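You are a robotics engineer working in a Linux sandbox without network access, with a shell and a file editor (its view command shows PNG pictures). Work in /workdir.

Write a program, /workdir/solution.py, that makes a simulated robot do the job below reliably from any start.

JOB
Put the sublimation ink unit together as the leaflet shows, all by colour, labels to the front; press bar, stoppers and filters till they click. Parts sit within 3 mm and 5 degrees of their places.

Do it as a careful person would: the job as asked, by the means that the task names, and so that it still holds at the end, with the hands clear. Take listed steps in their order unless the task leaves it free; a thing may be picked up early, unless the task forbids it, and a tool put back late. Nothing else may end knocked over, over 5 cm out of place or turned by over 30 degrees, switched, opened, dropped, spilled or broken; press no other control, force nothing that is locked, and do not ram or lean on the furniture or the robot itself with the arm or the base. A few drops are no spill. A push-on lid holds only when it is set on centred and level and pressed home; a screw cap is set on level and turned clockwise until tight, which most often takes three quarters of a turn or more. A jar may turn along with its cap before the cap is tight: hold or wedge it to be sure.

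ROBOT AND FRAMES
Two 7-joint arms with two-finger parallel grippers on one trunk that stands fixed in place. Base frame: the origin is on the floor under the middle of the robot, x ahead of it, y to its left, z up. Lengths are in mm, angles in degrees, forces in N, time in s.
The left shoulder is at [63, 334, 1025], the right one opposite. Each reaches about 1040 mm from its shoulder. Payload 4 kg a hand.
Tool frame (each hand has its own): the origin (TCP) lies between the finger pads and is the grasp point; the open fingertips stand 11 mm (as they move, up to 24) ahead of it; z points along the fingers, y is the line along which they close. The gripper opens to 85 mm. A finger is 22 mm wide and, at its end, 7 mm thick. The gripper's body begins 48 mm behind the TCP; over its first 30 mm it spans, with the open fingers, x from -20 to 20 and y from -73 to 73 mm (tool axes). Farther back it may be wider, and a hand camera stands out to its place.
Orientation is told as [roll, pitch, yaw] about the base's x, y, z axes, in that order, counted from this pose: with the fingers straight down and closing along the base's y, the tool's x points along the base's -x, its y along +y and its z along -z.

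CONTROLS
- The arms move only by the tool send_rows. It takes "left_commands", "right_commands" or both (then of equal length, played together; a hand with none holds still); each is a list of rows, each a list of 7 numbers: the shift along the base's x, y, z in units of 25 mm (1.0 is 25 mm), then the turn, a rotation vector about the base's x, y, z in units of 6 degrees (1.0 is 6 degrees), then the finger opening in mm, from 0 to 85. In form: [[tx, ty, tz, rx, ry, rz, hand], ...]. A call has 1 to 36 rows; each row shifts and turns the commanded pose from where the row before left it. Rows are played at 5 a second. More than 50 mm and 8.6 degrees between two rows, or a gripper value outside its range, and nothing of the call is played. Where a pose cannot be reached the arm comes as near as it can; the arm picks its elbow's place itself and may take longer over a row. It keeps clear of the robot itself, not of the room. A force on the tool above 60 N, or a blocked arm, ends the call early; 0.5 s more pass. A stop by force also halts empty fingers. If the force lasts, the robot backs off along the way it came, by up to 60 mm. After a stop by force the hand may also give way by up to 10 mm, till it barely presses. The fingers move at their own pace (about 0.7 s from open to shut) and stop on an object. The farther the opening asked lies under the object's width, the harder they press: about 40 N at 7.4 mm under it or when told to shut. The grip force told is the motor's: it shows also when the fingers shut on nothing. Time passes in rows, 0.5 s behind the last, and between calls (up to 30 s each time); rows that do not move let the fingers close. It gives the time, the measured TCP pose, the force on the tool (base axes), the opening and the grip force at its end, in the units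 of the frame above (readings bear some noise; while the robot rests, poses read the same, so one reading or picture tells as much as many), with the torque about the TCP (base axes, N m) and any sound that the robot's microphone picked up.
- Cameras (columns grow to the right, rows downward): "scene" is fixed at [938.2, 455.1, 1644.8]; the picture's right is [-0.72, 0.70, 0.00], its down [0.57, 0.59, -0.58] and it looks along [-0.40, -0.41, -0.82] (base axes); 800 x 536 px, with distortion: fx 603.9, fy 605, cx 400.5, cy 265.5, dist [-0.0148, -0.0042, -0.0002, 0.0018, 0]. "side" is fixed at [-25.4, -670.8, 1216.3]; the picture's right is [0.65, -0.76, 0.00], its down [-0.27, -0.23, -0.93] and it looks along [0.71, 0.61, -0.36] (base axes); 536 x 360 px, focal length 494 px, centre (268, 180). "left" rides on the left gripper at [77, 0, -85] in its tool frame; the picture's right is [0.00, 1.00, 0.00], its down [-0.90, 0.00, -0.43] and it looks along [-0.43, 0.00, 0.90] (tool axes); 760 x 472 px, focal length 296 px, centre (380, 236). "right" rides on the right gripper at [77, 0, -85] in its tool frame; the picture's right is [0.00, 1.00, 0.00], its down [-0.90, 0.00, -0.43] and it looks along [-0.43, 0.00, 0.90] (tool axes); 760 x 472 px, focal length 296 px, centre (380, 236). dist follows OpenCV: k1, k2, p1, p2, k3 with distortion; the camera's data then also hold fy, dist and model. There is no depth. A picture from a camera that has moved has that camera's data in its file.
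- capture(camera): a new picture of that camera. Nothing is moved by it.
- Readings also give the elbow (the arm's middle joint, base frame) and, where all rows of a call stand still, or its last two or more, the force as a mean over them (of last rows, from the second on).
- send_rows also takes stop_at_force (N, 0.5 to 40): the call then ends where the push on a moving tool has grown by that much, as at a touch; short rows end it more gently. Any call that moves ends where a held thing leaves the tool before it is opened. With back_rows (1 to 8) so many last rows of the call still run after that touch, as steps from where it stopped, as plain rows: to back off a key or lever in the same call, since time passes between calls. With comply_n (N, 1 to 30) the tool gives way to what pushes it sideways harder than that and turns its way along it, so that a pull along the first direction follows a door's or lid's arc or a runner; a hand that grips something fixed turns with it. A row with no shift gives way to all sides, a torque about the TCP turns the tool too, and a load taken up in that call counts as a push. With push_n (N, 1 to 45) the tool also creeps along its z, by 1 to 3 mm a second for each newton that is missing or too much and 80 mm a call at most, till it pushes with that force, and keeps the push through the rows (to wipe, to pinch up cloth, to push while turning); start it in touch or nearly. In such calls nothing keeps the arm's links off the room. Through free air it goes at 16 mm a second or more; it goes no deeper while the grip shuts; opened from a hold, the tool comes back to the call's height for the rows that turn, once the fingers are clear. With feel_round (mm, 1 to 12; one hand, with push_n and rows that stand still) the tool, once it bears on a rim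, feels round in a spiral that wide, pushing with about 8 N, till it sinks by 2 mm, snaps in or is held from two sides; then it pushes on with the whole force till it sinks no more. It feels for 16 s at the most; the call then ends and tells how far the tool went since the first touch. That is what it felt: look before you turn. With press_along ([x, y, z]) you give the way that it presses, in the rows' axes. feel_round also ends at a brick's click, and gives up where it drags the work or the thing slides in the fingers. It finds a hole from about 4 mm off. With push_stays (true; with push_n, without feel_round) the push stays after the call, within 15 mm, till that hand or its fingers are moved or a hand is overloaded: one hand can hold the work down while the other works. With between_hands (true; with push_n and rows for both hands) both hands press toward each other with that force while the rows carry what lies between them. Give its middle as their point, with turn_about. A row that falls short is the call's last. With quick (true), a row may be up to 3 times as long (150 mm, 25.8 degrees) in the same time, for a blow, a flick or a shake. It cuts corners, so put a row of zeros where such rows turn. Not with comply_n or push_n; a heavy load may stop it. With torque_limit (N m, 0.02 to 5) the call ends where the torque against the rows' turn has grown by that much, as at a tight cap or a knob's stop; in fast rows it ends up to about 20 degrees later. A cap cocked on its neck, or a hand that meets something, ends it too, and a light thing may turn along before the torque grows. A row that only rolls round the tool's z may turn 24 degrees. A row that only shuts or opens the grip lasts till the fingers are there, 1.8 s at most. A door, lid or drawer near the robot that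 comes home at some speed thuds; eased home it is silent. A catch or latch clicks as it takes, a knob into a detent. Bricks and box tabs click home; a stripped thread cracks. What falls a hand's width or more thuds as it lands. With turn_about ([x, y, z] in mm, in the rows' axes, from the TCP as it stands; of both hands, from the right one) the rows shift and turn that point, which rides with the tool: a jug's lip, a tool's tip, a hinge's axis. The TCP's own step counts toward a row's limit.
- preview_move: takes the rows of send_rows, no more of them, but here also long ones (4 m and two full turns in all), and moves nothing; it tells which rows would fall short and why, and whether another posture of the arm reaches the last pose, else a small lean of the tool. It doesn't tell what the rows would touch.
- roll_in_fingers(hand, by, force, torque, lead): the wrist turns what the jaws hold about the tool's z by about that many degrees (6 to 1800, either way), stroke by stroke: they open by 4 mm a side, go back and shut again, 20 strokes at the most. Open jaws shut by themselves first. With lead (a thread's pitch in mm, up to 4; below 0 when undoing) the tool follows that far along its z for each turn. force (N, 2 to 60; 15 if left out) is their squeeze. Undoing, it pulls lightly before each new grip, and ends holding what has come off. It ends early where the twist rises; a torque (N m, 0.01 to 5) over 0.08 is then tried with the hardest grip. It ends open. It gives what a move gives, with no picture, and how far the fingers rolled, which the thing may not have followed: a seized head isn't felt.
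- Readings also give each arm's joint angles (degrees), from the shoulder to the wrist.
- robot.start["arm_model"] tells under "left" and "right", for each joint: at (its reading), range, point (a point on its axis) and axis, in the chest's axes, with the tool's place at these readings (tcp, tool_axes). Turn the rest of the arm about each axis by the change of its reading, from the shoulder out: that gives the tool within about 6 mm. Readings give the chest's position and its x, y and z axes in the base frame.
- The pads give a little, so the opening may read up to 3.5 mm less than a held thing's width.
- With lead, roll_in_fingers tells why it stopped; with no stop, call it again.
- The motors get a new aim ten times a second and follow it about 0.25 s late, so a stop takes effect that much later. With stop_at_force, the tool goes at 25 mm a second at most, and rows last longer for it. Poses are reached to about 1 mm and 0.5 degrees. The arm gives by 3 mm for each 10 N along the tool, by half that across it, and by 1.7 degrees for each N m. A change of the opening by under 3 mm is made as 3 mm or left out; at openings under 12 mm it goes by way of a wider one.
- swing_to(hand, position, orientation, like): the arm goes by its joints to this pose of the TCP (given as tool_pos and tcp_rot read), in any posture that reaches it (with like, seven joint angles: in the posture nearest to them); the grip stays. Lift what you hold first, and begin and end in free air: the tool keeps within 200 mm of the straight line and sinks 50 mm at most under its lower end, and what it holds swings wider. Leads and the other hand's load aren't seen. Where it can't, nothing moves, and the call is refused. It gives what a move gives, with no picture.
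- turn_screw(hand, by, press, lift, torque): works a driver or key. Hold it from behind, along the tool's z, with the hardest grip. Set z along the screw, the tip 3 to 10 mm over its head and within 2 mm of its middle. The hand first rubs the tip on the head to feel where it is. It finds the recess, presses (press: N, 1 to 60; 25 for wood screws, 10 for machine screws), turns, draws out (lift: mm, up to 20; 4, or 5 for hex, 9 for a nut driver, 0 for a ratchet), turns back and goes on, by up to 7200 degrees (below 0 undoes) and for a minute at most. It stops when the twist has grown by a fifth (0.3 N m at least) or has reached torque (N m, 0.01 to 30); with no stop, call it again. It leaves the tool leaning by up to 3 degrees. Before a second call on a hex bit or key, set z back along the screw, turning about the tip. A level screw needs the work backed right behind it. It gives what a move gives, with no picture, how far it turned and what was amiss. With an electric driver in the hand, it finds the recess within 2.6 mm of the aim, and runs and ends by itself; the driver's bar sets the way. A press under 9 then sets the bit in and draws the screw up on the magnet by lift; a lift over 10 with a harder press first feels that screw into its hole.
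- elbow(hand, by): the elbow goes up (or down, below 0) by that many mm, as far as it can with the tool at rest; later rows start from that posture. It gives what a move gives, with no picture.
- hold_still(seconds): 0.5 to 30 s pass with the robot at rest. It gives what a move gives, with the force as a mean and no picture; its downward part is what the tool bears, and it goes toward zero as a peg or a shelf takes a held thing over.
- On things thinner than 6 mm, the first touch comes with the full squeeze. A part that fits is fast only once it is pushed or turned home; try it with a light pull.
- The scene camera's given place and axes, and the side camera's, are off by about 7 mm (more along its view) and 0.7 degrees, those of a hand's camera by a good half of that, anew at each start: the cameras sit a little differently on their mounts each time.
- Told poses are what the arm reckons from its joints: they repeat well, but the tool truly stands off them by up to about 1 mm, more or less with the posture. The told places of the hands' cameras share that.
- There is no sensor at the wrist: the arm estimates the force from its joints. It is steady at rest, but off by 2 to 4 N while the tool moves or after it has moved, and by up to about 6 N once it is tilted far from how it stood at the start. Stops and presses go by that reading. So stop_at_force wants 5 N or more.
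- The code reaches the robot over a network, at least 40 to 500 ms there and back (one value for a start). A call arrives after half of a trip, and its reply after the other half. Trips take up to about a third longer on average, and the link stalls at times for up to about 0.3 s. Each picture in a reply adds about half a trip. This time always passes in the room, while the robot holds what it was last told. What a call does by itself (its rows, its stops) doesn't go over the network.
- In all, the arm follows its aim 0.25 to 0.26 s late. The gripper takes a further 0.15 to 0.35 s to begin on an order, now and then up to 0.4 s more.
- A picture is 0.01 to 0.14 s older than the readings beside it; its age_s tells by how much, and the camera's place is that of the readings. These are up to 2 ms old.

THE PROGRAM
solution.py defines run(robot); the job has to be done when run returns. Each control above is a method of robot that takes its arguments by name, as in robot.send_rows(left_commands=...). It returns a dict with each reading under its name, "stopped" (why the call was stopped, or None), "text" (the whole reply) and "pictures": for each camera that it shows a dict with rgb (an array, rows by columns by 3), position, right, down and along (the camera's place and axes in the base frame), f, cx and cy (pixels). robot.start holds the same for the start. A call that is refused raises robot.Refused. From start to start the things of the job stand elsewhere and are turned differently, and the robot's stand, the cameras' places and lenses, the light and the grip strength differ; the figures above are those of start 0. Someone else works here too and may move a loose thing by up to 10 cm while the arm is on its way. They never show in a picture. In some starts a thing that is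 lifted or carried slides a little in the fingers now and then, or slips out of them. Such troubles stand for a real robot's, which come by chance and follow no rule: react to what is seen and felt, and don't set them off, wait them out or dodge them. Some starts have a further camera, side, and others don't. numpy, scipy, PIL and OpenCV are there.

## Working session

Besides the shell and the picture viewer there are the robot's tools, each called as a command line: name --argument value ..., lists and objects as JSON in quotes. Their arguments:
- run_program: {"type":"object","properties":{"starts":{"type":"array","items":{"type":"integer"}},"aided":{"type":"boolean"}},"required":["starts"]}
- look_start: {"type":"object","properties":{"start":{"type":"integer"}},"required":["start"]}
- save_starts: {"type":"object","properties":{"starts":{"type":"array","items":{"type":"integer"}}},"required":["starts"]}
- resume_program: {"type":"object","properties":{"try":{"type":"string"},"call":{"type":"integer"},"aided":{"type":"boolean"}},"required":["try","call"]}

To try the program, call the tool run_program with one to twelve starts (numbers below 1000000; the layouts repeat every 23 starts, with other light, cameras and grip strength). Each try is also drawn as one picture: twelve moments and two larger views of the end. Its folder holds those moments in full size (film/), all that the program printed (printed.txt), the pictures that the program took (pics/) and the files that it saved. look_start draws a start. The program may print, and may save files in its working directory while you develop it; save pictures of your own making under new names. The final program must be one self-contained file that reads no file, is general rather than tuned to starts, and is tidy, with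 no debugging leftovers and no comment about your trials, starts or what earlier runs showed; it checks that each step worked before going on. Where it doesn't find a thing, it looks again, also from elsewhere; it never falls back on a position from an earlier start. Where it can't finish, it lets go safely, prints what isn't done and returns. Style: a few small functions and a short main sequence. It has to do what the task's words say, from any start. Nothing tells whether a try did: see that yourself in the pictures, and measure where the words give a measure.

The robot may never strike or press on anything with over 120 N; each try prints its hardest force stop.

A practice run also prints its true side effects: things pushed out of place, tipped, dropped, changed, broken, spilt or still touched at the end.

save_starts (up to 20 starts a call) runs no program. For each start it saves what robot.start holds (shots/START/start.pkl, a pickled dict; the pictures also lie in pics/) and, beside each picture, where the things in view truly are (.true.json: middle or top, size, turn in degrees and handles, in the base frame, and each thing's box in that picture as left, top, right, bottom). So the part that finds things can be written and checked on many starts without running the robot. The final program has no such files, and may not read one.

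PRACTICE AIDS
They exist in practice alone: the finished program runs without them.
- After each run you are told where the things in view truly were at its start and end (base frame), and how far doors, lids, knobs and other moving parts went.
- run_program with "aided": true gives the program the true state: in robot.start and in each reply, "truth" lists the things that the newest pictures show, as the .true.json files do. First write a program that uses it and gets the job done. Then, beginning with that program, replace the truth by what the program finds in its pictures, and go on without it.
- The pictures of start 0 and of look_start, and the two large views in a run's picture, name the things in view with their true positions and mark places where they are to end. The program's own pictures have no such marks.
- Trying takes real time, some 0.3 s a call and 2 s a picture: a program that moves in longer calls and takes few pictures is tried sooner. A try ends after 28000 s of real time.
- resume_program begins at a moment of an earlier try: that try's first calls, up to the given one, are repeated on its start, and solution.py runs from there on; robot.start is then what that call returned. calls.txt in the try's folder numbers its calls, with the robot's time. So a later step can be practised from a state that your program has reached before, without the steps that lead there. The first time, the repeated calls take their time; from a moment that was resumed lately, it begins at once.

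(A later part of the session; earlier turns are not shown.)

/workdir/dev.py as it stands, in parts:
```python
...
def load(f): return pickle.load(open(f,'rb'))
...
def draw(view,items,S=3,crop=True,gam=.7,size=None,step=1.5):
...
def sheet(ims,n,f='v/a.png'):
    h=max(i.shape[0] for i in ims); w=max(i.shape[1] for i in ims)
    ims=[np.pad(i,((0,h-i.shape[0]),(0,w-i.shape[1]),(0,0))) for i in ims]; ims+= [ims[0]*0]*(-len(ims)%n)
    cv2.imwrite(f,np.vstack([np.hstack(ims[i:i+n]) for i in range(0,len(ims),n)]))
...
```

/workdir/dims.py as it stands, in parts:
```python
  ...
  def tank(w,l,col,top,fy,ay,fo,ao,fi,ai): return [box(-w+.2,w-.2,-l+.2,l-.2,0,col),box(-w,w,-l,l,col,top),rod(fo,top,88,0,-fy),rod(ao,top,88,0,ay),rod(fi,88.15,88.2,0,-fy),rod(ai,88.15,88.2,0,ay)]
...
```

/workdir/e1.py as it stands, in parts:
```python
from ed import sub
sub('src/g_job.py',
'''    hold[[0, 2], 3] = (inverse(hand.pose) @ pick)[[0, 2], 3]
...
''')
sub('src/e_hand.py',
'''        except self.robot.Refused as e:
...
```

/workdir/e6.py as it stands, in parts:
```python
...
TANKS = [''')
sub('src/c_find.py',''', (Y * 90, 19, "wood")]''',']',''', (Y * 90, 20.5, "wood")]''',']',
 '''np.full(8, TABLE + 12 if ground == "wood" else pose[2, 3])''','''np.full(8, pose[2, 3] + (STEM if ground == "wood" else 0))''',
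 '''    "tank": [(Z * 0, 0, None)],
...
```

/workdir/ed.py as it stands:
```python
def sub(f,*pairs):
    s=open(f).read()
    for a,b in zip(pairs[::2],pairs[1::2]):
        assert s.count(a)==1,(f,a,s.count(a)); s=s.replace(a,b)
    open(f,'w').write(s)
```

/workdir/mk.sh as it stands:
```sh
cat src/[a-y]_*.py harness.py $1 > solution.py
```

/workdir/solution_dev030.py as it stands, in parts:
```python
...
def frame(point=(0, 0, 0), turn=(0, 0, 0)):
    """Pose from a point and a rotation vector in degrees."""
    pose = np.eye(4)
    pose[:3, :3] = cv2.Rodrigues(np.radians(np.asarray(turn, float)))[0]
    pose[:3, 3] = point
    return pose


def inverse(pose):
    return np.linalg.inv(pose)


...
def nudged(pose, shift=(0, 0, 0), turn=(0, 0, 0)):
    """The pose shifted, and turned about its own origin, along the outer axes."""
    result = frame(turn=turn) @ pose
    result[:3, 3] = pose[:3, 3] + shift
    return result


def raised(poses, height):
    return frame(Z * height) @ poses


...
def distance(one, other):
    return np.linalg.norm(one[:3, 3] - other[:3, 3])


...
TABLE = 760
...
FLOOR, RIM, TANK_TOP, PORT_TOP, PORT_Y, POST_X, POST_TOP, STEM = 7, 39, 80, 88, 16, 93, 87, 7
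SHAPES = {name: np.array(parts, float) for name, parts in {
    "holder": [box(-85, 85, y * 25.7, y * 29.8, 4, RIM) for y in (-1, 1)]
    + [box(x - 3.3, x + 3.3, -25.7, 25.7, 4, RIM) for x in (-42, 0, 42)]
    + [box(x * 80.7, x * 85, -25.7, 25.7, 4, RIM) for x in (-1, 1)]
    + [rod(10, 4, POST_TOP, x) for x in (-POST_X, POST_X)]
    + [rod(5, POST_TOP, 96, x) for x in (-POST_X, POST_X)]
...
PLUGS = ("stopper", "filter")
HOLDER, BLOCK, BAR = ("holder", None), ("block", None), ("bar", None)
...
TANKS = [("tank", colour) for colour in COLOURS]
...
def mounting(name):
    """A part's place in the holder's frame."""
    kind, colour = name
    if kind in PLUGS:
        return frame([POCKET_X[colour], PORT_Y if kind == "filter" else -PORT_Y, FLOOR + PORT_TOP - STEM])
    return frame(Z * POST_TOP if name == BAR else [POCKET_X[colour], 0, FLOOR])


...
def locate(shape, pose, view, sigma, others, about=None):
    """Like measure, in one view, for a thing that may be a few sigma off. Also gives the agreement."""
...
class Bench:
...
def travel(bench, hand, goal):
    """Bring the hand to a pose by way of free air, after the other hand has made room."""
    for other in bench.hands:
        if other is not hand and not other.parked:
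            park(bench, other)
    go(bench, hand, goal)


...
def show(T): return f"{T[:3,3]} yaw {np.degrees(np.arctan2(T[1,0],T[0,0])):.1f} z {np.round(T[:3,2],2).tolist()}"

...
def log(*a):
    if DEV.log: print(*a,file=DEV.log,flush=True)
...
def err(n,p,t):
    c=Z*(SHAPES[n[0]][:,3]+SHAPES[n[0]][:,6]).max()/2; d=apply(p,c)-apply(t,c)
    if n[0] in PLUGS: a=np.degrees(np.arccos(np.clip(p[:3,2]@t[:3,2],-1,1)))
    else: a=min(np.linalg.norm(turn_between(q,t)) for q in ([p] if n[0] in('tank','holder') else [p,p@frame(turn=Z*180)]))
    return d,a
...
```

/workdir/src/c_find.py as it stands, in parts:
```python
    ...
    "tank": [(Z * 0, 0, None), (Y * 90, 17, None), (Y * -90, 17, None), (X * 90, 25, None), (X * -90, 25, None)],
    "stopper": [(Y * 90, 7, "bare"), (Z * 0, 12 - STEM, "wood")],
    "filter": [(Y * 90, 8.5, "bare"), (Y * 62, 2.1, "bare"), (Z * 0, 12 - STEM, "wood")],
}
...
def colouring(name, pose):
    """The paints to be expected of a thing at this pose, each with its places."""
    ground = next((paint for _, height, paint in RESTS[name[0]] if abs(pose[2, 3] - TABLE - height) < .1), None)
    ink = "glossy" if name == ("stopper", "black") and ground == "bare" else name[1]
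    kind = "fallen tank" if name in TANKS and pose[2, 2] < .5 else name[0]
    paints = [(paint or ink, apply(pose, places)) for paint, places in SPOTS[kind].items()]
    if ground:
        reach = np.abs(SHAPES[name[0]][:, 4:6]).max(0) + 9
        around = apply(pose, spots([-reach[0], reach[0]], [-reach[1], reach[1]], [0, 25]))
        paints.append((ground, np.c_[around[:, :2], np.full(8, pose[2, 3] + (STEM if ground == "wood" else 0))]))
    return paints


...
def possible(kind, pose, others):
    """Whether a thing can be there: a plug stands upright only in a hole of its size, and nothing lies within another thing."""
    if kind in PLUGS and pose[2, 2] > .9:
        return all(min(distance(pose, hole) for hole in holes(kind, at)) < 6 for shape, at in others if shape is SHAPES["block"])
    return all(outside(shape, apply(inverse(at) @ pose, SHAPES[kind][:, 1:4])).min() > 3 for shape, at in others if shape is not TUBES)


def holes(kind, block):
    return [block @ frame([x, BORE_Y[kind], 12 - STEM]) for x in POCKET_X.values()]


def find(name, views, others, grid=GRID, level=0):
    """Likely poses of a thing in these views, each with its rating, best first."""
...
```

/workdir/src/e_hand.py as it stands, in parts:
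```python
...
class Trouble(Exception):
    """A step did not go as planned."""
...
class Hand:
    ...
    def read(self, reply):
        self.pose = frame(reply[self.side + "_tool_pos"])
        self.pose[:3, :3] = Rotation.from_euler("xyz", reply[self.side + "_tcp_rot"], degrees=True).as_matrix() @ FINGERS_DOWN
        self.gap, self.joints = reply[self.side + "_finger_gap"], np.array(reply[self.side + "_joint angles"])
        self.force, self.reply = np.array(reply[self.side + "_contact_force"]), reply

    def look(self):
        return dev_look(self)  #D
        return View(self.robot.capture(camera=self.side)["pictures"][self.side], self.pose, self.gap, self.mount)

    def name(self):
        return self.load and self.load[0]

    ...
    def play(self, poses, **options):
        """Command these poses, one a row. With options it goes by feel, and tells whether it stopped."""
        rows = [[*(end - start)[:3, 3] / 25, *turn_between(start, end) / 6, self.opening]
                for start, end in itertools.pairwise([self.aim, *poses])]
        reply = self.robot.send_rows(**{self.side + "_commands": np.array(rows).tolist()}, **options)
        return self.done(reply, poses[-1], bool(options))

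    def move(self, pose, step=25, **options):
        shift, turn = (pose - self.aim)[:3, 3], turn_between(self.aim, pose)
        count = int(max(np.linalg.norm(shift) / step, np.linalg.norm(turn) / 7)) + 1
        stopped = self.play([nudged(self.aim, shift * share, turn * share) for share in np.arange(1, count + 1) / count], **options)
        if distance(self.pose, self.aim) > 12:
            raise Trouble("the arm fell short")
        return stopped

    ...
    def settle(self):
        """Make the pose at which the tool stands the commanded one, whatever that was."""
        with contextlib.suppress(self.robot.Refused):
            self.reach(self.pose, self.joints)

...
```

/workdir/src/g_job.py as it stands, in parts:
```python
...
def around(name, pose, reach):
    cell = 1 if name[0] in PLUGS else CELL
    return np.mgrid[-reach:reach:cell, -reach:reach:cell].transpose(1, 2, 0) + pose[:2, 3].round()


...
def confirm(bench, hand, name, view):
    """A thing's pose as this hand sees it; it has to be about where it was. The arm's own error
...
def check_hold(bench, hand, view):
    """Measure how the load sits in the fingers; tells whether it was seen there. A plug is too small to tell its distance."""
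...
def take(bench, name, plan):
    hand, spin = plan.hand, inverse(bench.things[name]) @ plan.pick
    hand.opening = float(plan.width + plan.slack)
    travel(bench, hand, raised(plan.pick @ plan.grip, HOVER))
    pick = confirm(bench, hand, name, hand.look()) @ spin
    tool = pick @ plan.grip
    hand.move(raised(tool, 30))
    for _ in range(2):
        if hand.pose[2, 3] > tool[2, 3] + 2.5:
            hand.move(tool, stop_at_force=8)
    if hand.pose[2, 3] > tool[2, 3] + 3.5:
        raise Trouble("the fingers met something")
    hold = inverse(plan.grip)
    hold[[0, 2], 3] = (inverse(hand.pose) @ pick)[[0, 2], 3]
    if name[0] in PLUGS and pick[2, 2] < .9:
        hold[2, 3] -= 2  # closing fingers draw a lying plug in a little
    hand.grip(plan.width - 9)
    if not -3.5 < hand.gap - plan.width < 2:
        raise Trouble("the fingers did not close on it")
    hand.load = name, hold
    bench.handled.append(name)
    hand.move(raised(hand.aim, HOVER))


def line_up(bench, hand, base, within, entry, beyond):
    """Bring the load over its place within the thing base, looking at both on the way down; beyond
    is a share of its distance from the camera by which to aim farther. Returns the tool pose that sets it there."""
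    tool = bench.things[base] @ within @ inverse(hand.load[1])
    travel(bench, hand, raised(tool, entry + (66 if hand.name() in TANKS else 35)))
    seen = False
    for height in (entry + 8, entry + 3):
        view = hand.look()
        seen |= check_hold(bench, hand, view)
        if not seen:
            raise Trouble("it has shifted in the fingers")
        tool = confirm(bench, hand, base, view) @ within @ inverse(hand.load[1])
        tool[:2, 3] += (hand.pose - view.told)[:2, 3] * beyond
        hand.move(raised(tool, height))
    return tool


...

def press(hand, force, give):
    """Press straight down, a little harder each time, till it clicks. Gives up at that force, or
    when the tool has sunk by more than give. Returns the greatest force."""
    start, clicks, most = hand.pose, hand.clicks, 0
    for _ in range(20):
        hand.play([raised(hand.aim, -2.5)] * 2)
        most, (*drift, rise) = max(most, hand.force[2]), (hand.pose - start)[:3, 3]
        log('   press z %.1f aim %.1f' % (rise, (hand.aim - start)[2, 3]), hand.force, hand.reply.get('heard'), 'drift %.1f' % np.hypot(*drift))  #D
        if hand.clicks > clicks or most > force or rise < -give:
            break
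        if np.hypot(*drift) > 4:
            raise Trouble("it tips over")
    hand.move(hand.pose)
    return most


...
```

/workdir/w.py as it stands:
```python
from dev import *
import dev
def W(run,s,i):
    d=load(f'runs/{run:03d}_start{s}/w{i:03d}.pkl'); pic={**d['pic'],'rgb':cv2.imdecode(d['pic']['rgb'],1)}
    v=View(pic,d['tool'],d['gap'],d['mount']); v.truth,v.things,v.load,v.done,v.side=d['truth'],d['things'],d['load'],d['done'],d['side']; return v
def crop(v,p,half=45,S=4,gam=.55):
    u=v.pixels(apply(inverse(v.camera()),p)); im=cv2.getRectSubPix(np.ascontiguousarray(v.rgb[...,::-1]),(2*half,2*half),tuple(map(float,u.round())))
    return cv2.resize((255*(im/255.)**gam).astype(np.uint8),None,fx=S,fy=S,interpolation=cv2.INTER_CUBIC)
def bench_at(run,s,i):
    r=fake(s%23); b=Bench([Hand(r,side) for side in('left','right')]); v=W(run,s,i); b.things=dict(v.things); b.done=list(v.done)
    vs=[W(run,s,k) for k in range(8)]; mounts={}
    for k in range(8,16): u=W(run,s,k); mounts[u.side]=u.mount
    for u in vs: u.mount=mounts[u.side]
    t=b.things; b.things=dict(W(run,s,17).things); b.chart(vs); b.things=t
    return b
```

```bash
cd /workdir; grep -E "^T |PLAN|sight |right|click|TROUBLE" runs/031_start150/log.txt | grep -v " plan " | sed -E 's/ +/ /g; s/\[ /[/g; s/ \]/]/g' | cut -c1-170
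```

```text
TROUBLE cyan tank the holder is not where it was
PLAN cyan filter left 7.587708269652964 80.0
sight [80.3 53.4 60.2]
T (1, 0, 3) tilt0 1 h 1.5 true [1.1 0.1 1.] 1
T (-1, 0, 3) tilt0 1 h 1.2 true [-0.3 -0.2 1.] 1
T (0, 1.2, 3) tilt0 1 h 0.7 true [-0.3 -0.2 1.] 1
T (1.7, 0, 3) tilt0 1 h 7.1 true [1.7 0.9 7.] 1 | felt [1.9 -0.8 1.] 18s true [0.6 -0. 1.] 3 
T (-1.7, 0, 3) tilt0 3 h 1.4 true [0.8 0. 1.] 2
T (0, -1.7, 3) tilt0 3 h 0.9 true [0.4 -0.6 1.] 2
T (2.4, 0, 3) tilt0 3 h 6.6 true [3.1 -0.2 7.] 2 | felt [-3. -0.6 1.3] 5s true [0. -0.9 2.] 3 it sank and bears again, or is
T (-2.4, 0, 3) tilt0 3 h 6.4 true [-1.9 -0.5 7.] 2 | felt [3.9 0.1 0.4] 7s true [0.5 -0.7 1.] 1 it sank and bears again, or is
T (0, 2.4, 3) tilt0 1 h 1.7 true [-0.3 -0.2 1.] 1
T (2.4, 0, 2) tilt0 1 h 1.1 true [0.5 -0.7 1.] 1
T (-2.4, 0, 2) tilt0 1 h 7.4 true [-3.1 -0.7 7.] 1 | felt [1.2 -0.7 1.2] 4s true [-0.1 0.1 1.] 1 it sank and bears again, or is
T (3.2, 0, 3) tilt0 1 h 7.2 true [3.5 0.1 7.] 1 | felt [2.3 -1.8 6.9] 17s true [4.7 -1.4 6.] 2 
T (-3.2, 0, 3) tilt0 1 h 1.1 true [-1.4 0.3 1.] 2
T (2.4, 0, 5) tilt0 1 h 7.2 true [2.5 -1.1 7.] 2 | felt [-2.7 1.5 1.6] 10s true [-1.1 1.1 2.] 3 it sank and bears again, or is
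T (-2.4, 0, 5) tilt0 2 h 2.1 true [-0.2 0.5 1.] 3
T (4, 0, 3) tilt0 2 h 6.7 true [2.8 -0.3 7.] 3 | felt [-1. 1. 6.2] 17s true [0.9 -0.7 7.1] 5 
T (-4, 0, 3) tilt0 5 h 1.4 true [-2.1 0.1 2.1] 5
T (4, 0, 5) tilt0 5 h 1.1 true [5.9 -0.4 1.1] 5
T (-4, 0, 5) tilt0 5 h 1.9 true [-2.1 0.1 2.1] 5
T (5.5, 0, 0) tilt0 5 h 1.0 true [5.9 -0.4 0.1] 5
T (-5.5, 0, 0) tilt0 4 h 7.5 true [-7.1 -0.2 7.1] 5
PLAN yellow filter left 4.400018140630557 19.999999999999993
sight [73.8 69.7 -51.1]
T (1, 0, 3) tilt0 1 h -0.5 true [0.9 -0.7 0.] 1
T (-1, 0, 3) tilt0 1 h 0.1 true [-0.4 0.9 0.] 1
T (0, 1.2, 3) tilt0 1 h 1.0 true [0.2 -0. 0.] 1
T (1.7, 0, 3) tilt0 1 h -0.4 true [0.2 -0. 0.] 1
T (-1.7, 0, 3) tilt0 1 h -0.2 true [-0.5 0.7 0.] 1
T (0, -1.7, 3) tilt0 0 h 0.8 true [-0.5 -0.7 0.] 1
T (2.4, 0, 3) tilt0 1 h 6.8 true [4.2 0. 7.] 0 | felt [-3.7 1.9 -0.2] 6s true [0.2 -0. 1.] 1 it sank and bears again, or is
T (-2.4, 0, 3) tilt0 1 h 6.8 true [-2.6 -1.5 7.] 1 | felt [5.1 0.1 -0.5] 7s true [1.6 0. 0.] 1 it sank and bears again, or is
T (0, 2.4, 3) tilt0 1 h -0.4 true [0.9 0.7 0.] 1
T (2.4, 0, 2) tilt0 1 h 0.2 true [1.6 0. 0.] 1
T (-2.4, 0, 2) tilt0 1 h 0.3 true [-0.5 0.7 0.] 1
T (3.2, 0, 3) tilt0 1 h 7.0 true [3.7 0.8 7.] 1 | felt [-3.6 -0.1 0.4] 6s true [-0.2 -0.7 1.] 2 it sank and bears again, or is
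T (-3.2, 0, 3) tilt0 2 h 0.0 true [-1. 1.4 1.] 2
T (2.4, 0, 5) tilt0 2 h -0.2 true [0.2 -0. 0.] 1
T (-2.4, 0, 5) tilt0 1 h 6.7 true [-2.6 -1.5 7.] 1 | felt [-7.9 -2.7 -1.6] 10s true [-9.6 -3.6 -1.] 4 it sank and bears again, or is
T (4, 0, 3) tilt0 4 h 0.4 true [2.4 0.3 0.] 4
T (-4, 0, 3) tilt0 4 h 0.3 true [-5.4 0.7 0.] 4
T (4, 0, 5) tilt0 4 h 6.5 true [4.5 -0.4 7.] 4 | felt [-4.4 1.4 -0.5] 6s true [0.4 0.1 0.] 2 it sank and bears again, or is
T (-4, 0, 5) tilt0 2 h 6.8 true [-4.5 -0.8 7.] 2 | felt [-4. 2.4 -1.6] 6s true [-8.7 1.8 -1.] 3 it sank and bears again, or is
T (5.5, 0, 0) tilt0 3 h 6.7 true [6.3 0.3 7.] 3
T (-5.5, 0, 0) tilt0 3 h 0.5 true [-5.6 -0.7 0.] 3
PLAN yellow stopper left 5.823127955061123 90.0
sight [66.1 61.8 -68.8]
T (1, 0, 3) tilt0 5 h 6.0 true [-0.3 -0.6 7.1] 6 | felt [-1.3 -0. 0.2] 3s true [-1.7 -0.7 1.1] 6 it sank and bears again, or is
T (-1, 0, 3) tilt0 6 h 0.7 true [-1. 0.1 1.1] 6
T (0, 1.2, 3) tilt0 6 h 0.8 true [-1. 0.1 1.1] 6
T (1.7, 0, 3) tilt0 6 h 7.2 true [0.9 0.6 7.1] 6 | felt [0.8 -1.4 6.5] 17s true [0.3 0.1 7.1] 7 
T (-1.7, 0, 3) tilt0 7 h 0.8 true [-2.7 -0.1 1.1] 8
T (0, -1.7, 3) tilt0 7 h 7.2 true [-0.4 -2.1 7.1] 7 | felt [-1.4 0.6 7.1] 17s true [0.1 -1.4 7.1] 8 
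T (2.4, 0, 3) tilt0 8 h 7.5 true [2.9 0.1 7.1] 8 | felt [-0.3 -1.6 7.5] 17s true [2.1 -0.7 7.1] 9 
T (-2.4, 0, 3) tilt0 9 h 1.4 true [-1.5 -0.2 1.1] 9
T (0, 2.4, 3) tilt0 9 h 1.6 true [-1.5 1.3 2.1] 9
T (2.4, 0, 2) tilt0 8 h 7.0 true [2.7 1.4 7.1] 9 | felt [1.1 0. 6.9] 17s true [1.8 1.8 7.1] 9 
T (-2.4, 0, 2) tilt0 9 h 0.8 true [-2.4 0.3 1.1] 9
T (3.2, 0, 3) tilt0 8 h 7.0 true [2.6 -0.2 7.1] 9 | felt [0.1 -1.4 6.5] 17s true [2.8 -0.1 7.1] 9 
T (-3.2, 0, 3) tilt0 9 h 0.6 true [-2.9 -0.3 1.1] 9
T (2.4, 0, 5) tilt0 9 h 7.5 true [1.9 -0.9 7.2] 10 | felt [5.8 -4.6 2.6] 14s true [9.3 -6.2 2.1] 9 it sank and bears again, or is
T (-2.4, 0, 5) tilt0 9 h 1.2 true [-2.9 -0.2 1.1] 9
T (4, 0, 3) tilt0 9 h 7.5 true [3.5 -0.7 7.1] 9 | felt [3.9 -3.7 2.1] 8s true [7.7 -4.8 2.2] 10 it sank and bears again, or is
T (-4, 0, 3) tilt0 10 h 1.6 true [-3.1 -0.2 1.2] 10
T (4, 0, 5) tilt0 10 h 7.4 true [4. 0. 7.2] 10 | felt [9.1 0.1 2.3] 11s true [11.7 0.9 2.2] 10 the arm was blocked (forearm o
T (-4, 0, 5) tilt0 10 h 3.1 true [-2.8 -1.5 3.2] 10 | felt [0.5 -3.3 4.3] 1s true [-3.7 -2.4 3.2] 10 the arm was blocked (forearm o
T (5.5, 0, 0) tilt0 10 h 7.8 true [5.4 -0. 8.2] 10
T (-5.5, 0, 0) tilt0 10 h 5.1 true [-3.7 -0.8 4.2] 11
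```

```bash
cd /workdir && cat > e2.py <<'EOF'
from ed import sub
s=open('src/g_job.py').read()
a=s.index('def line_up('); b=s.index('def press(')
s=s[:a]+'''def aim_at(bench, hand, base, within):
    """From one look at the load and at the thing base: the tool pose that sets the load at its
    place within that thing, and whether the load was seen."""
    view = hand.look()
    seen = check_hold(bench, hand, view)
    return confirm(bench, hand, base, view) @ within @ inverse(hand.load[1]), seen


def line_up(bench, hand, base, within, entry, offset):
    """Bring the load over its place, looking twice on the way down; returns the tool pose that sets it there."""
    tool, seen = bench.things[base] @ within @ inverse(hand.load[1]), False
    travel(bench, hand, raised(tool, entry + (66 if hand.name() in TANKS else 35)))
    for height in (entry + 8, entry + 3):
        tool, seen_now = aim_at(bench, hand, base, within)
        tool, seen = nudged(tool, offset), seen or seen_now
        if not seen:
            raise Trouble("it has shifted in the fingers")
        hand.move(raised(tool, height))
    return tool


def sink(hand, tool, slack):
    """Lower the load till it is in or bears on something; returns by how much it has stopped short."""
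    free = hand.force[2]
    for _ in range(2):
        if hand.pose[2, 3] > tool[2, 3] + (slack if hand.force[2] < free + 3 else 7):
            hand.move(raised(tool, -1), step=10, stop_at_force=8)
            log('   sunk to %.1f' % (hand.pose[2, 3] - tool[2, 3]), hand.force)  #D
    return hand.pose[2, 3] - tool[2, 3]


def feel_in(bench, hand, base, within, level):
    """Feel round for the hole; tells whether the tool has come under that level, with a plug seen in the hole and not beside it."""
    start = hand.pose  #D
    hand.play([hand.aim] * 2, push_n=12, feel_round=3, press_along=[0, 0, -1])
    log('   felt to %.1f' % (hand.pose[2, 3] - level), (hand.pose - start)[:3, 3], (hand.reply['stopped'] or '')[30:60], hand.reply.get('heard'))  #D
    hand.settle()
    if hand.pose[2, 3] > level or hand.name()[0] not in PLUGS:
        return hand.pose[2, 3] < level
    tool, seen = aim_at(bench, hand, base, within)
    log('   miss %.1f' % np.linalg.norm(np.cross((tool - hand.pose)[:3, 3], hand.sight())), seen)  #D
    return seen and np.linalg.norm(np.cross((tool - hand.pose)[:3, 3], hand.sight())) < 3


def insert(bench, hand, base, within, entry, slack):
    """Bring the load into its place within the thing base; returns the tool pose that was aimed at.
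    The height at which it meets a rim tells by how much the camera has misjudged its distance."""
    offset, clicks = np.zeros(3), hand.clicks
    for _ in range(3):
        tool = line_up(bench, hand, base, within, entry, offset)
        short, sight = sink(hand, tool, slack), hand.sight()
        level = tool[2, 3] + np.clip(short - 3.5, slack + 1.2, slack + 4)
        if short < slack or hand.clicks > clicks or feel_in(bench, hand, base, within, level) or hand.clicks > clicks:
            return tool
        offset += sight * sight[2] / (sight[2] ** 2 + .2) * np.clip(short - entry, -4, 4)
    raise Trouble("it did not go in")


'''+s[b:]
s=s.replace("hold[2, 3] -= 2  #","hold[2, 3] -= 1  #")
open('src/g_job.py','w').write(s)
sub('src/e_hand.py','''    def name(self):
''','''    def sight(self):
        """The direction in which the camera sees the TCP."""
        return -self.pose[:3, :3] @ self.lens[:3, 3] / np.linalg.norm(self.lens[:3, 3])

    def name(self):
''')
sub('src/c_find.py',
'''    "stopper": [(Y * 90, 7, "bare"), (Z * 0, 12 - STEM, "wood")],
''','''    "stopper": [(Y * 90, 7, "bare"), (Z * 0, 12 - STEM, "wood"), (Y * 45, 12, "wood")],
''',
'''np.full(8, pose[2, 3] + (STEM if ground == "wood" else 0))''','''np.full(8, TABLE + 12 if ground == "wood" else pose[2, 3])''',
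'''    """Whether a thing can be there: a plug stands upright only in a hole of its size, and nothing lies within another thing."""
    if kind in PLUGS and pose[2, 2] > .9:
        return all(min(distance(pose, hole) for hole in holes(kind, at)) < 6 for shape, at in others if shape is SHAPES["block"])
''','''    """Whether a thing can be there: a plug stands or leans only in a hole of its size, and nothing lies within another thing."""
    if kind in PLUGS and pose[2, 2] > .6:
        return all(min(np.hypot(*(pose - hole)[:2, 3]) for hole in holes(kind, at)) < 6 for shape, at in others if shape is SHAPES["block"])
''')
EOF
python e2.py; export OMP_NUM_THREADS=1 OPENBLAS_NUM_THREADS=1; cat > k52.py <<'EOF'
from w import *
import re
# the visual check on the trials of run 031
n=len(glob.glob('runs/031_start150/w*.pkl')); out=[]
for i in range(20,n):
    v=W(31,150,i)
    if not v.load or v.load[0][0] not in PLUGS: continue
    name,hold=v.load; t=v.truth[name]; tank=v.truth[('tank','cyan')]; seat=tank@inverse(mounting(('tank','cyan')))@mounting((name[0],'cyan')); d=(t-seat)[:3,3]
    if d[2]>3.5: continue
    hand=types.SimpleNamespace(pose=v.tool,load=v.load,name=lambda:name,look=lambda:v); b=Bench([hand]); b.things=dict(v.things); b.done=list(v.done)
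    try: tool,seen=aim_at(b,hand,HOLDER,mounting((name[0],'cyan'))@frame(turn=Z*0))
    except Trouble as e: print(i,e); continue
    plug=v.tool@hand.load[1]; seat2=tool@hand.load[1]; s=(v.tool-v.told)[:3,3]; s/=np.linalg.norm(s)
    print(i,name[0][0],'true %.1f'%np.hypot(*d[:2]),'miss %.1f'%np.linalg.norm(np.cross((seat2-plug)[:3,3],s)),'' if seen else 'UNSEEN',end=' | ')
print()
for w in ((91,92,93),(112,113,114),(155,156,157)):
    V=[W(30,141,k) for k in w]; name=('stopper','magenta'); others=[(SHAPES[n[0]],p) for n,p in V[0].things.items() if n!=name]
    f=find(name,V,others,around(name,V[0].truth[name],130)); print([(round(r,2),show(p)) for r,p in f[:2]])
EOF
python k52.py
```

```text
48 f true 1.1 miss 0.6  | 50 f true 0.3 miss 1.5  | 52 f true 0.3 miss 1.6  | 55 f true 0.6 miss 0.4  | 57 f true 0.8 miss 1.6  | 59 f true 0.7 miss 1.9  | 62 f true 0.9 miss 2.3  | 65 f true 0.9 miss 0.9  | 67 f true 0.3 miss 1.7  | 69 f true 0.9 miss 0.8  | 72 f true 0.2 miss 1.6  | 77 f true 1.4 miss 1.8  | 80 f true 1.5 miss 1.5  | 82 f true 0.6 miss 1.6  | 87 f true 2.1 miss 1.9  | 89 f true 5.9 miss 3.8  | 91 f true 2.1 miss 2.2  | 93 f true 5.9 miss 3.9  | 103 f true 1.2 miss 1.0  | 105 f true 1.0 miss 0.4  | 107 f true 0.2 miss 0.5  | 109 f true 0.2 miss 0.4  | 111 f true 0.9 miss 0.1  | 113 f true 0.9 miss 1.8  | 116 f true 0.2 miss 1.0  | 119 f true 1.6 miss 0.7  | 121 f true 1.1 miss 2.5  | 123 f true 1.6 miss 0.8  | 125 f true 0.9 miss 0.4  | 128 f true 0.7 miss 0.4  | 130 f true 1.8 miss 0.5  | 132 f true 0.2 miss 1.3  | 135 f true 10.2 miss 6.8  | 137 f true 2.4 miss 1.4  | 139 f true 5.5 miss 2.0  | 142 f true 0.4 miss 0.8  | 145 f true 8.9 miss 4.9  | 149 f true 5.7 miss 2.9  | 158 s true 1.8 miss 1.3  | 160 s true 1.0 miss 0.9  | 162 s true 1.0 miss 0.8  | 167 s true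 2.7 miss 1.2  | 175 the holder is not where it was
177 the holder is not where it was
182 the holder is not where it was
187 s true 2.9 miss 1.0  | 190 the holder is not where it was
192 the holder is not where it was
195 the holder is not where it was
197 the holder is not where it was
200 s true 11.8 miss 9.8  | 202 the holder is not where it was
203 s true 4.4 miss 1.8  | 
[(np.float64(0.35), '[616.1  -4.1 772. ] yaw 142.1 z [-0.56, 0.43, 0.71]'), (np.float64(0.34), '[615.9  -4.5 772. ] yaw 139.3 z [-0.54, 0.46, 0.71]')]
[(np.float64(0.33), '[616.1  -4.2 772. ] yaw 141.7 z [-0.55, 0.44, 0.71]'), (np.float64(0.32), '[615.9  -4.5 772. ] yaw 139.2 z [-0.54, 0.46, 0.71]')]
[(np.float64(0.32), '[616.3  -3.5 772. ] yaw 145.7 z [-0.58, 0.4, 0.71]'), (np.float64(0.29), '[615.6  -4.9 772. ] yaw 135.8 z [-0.51, 0.49, 0.71]')]
```

```bash
cd /workdir && export OMP_NUM_THREADS=1 OPENBLAS_NUM_THREADS=1; cat > k53.py <<'EOF'
from w import *
for i in (20,66,67,68,69,91,112):
    v=W(30,141,i); print(i,show(v.truth[BLOCK]), show(v.things[BLOCK]) if BLOCK in v.things else None)
last=None
for i in range(16,210):
    try: v=W(31,150,i)
    except Exception: break
    t=v.truth[HOLDER]
    if last is None or distance(t,last)>1.5: print(i,show(t),v.load and v.load[0]); last=t
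EOF
python k53.py
```

```text
20 [630. -55. 760.] yaw -90.0 z [0.0, 0.0, 1.0] [628.6 -54.5 760. ] yaw -90.1 z [0.0, 0.0, 1.0]
66 [630. -55. 760.] yaw -90.0 z [0.0, 0.0, 1.0] [628.6 -54.5 760. ] yaw -90.1 z [0.0, 0.0, 1.0]
67 [630. -55. 760.] yaw -90.0 z [0.0, 0.0, 1.0] [630.6 -56.2 760. ] yaw -90.1 z [0.0, 0.0, 1.0]
68 [634. -65. 760.] yaw -91.0 z [0.0, 0.0, 1.0] [630.8 -56.5 760. ] yaw -90.1 z [0.0, 0.0, 1.0]
69 [634. -65. 760.] yaw -91.0 z [0.0, 0.0, 1.0] [630.8 -56.5 760. ] yaw -90.1 z [0.0, 0.0, 1.0]
91 [634. -65. 760.] yaw -91.0 z [0.0, 0.0, 1.0] [633.4 -64.3 760. ] yaw -90.9 z [0.0, 0.0, 1.0]
112 [634. -65. 760.] yaw -91.0 z [0.0, 0.0, 1.0] [633.4 -64.3 760. ] yaw -90.9 z [0.0, 0.0, 1.0]
16 [746.8  65.9 760. ] yaw -86.0 z [0.0, 0.0, 1.0] None
```

```bash
cd /workdir && export OMP_NUM_THREADS=1 OPENBLAS_NUM_THREADS=1; grep -E "sighting holder" runs/031_start150/log.txt | cut -c1-100; cat > k53.py <<'EOF'
from w import *
ims=[]
for i in (158,175,190):
    v=W(31,150,i); shape=np.vstack([SHAPES['holder'],SHAPES['tank']+[0,*mounting(('tank','cyan'))[:3,3],0,0,0]])
    p,s=locate(shape,v.things[HOLDER],v,(2,2,1.2,0,0,2),[]); print(i,s,err(HOLDER,p,v.truth[HOLDER]),v.done); ims.append(draw(v,[(shape,p)],S=1))
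sheet(ims,2)
EOF
python k53.py; cat runs/0[23]*/log.txt | grep "sighting holder" | awk '{print $5}' | sort -n | awk '{a[NR]=$1} END{print NR, a[1],a[2],a[3],a[5],a[10],a[20],a[int(NR/10)],a[int(NR/2)]}'
```

```text
  w20 sighting holder | 0.07 err [-56.    6.9   0.7] 6.0 moved [-12.   -1.4   0.7] 2.0
  w38 sighting holder | 0.84 err [-1.   1.6 -0. ] 0.2 moved [-0.6  1.2 -0. ] 0.1
  w39 sighting holder | 0.92 err [-1.3  1.6  0.2] 0.3 moved [-0.3  0.   0.2] 0.1
  w45 sighting holder | 0.55 err [-0.7  2.  -0.6] 0.0 moved [ 0.6  0.5 -0.6] 0.3
  w46 sighting holder | 0.47 err [-2.1  0.9 -0.9] 0.1 moved [-1.4 -1.1 -0.9] 0.1
  w100 sighting holder | 0.74 err [-1.2  0.5 -0.9] 0.3 moved [ 1.  -0.4 -0.9] 0.2
  w101 sighting holder | 0.71 err [-1.4  0.7 -0.3] 0.3 moved [-0.2  0.2 -0.3] 0.0
  w154 sighting holder | 0.67 err [-2.1 -0.7 -0.7] 0.2 moved [-0.7 -1.3 -0.7] 0.1
  w155 sighting holder | 0.63 err [-3.3 -1.4 -0.2] 1.0 moved [-1.2 -0.7 -0.2] 0.7
158 0.29144078232769166 (array([-3.7, -0.1, -1.1]), np.float64(1.9713132001445157)) [('tank', 'cyan')]
175 0.2569816535162557 (array([-3.1, -3.8, -3. ]), np.float64(3.449353129311865)) [('tank', 'cyan')]
190 0.2874069862640738 (array([-6.1, -1.2, -0.9]), np.float64(3.639804938501933)) [('tank', 'cyan')]
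527 0.07 0.12 0.15 0.42 0.47 0.51 0.55 0.68
```

View /workdir/v/a.png

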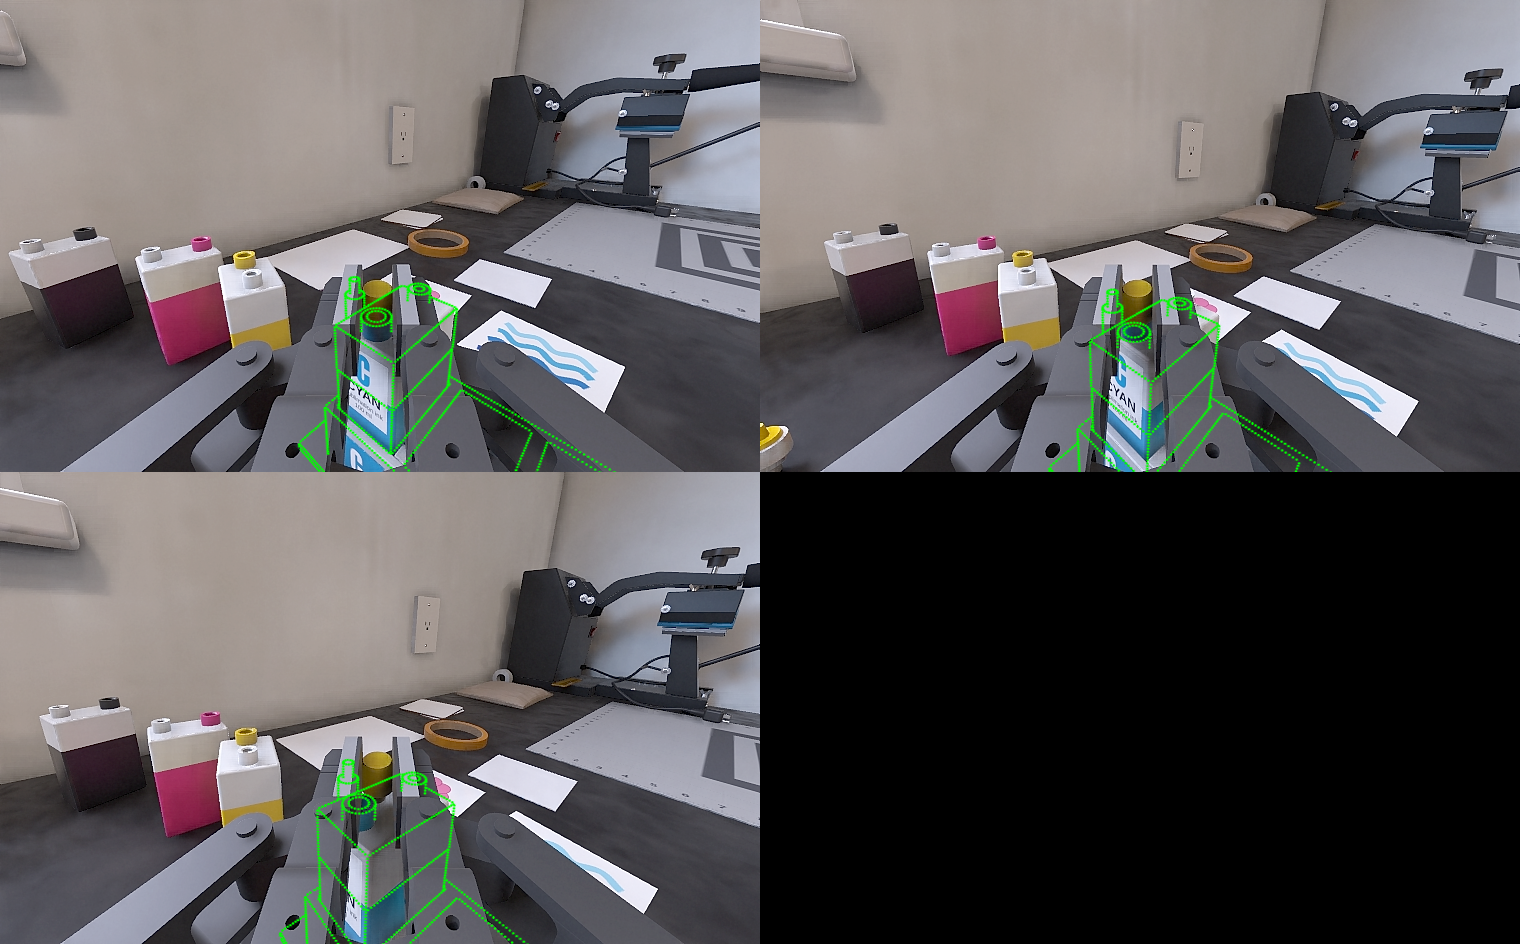

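```bash
cd /workdir && sed -i 's/hand.sight())) < 3$/hand.sight())) < 2.8/' src/g_job.py && sh mk.sh && python -c "import ast; ast.parse(open('solution.py').read())"
```

```text
(no output)
```

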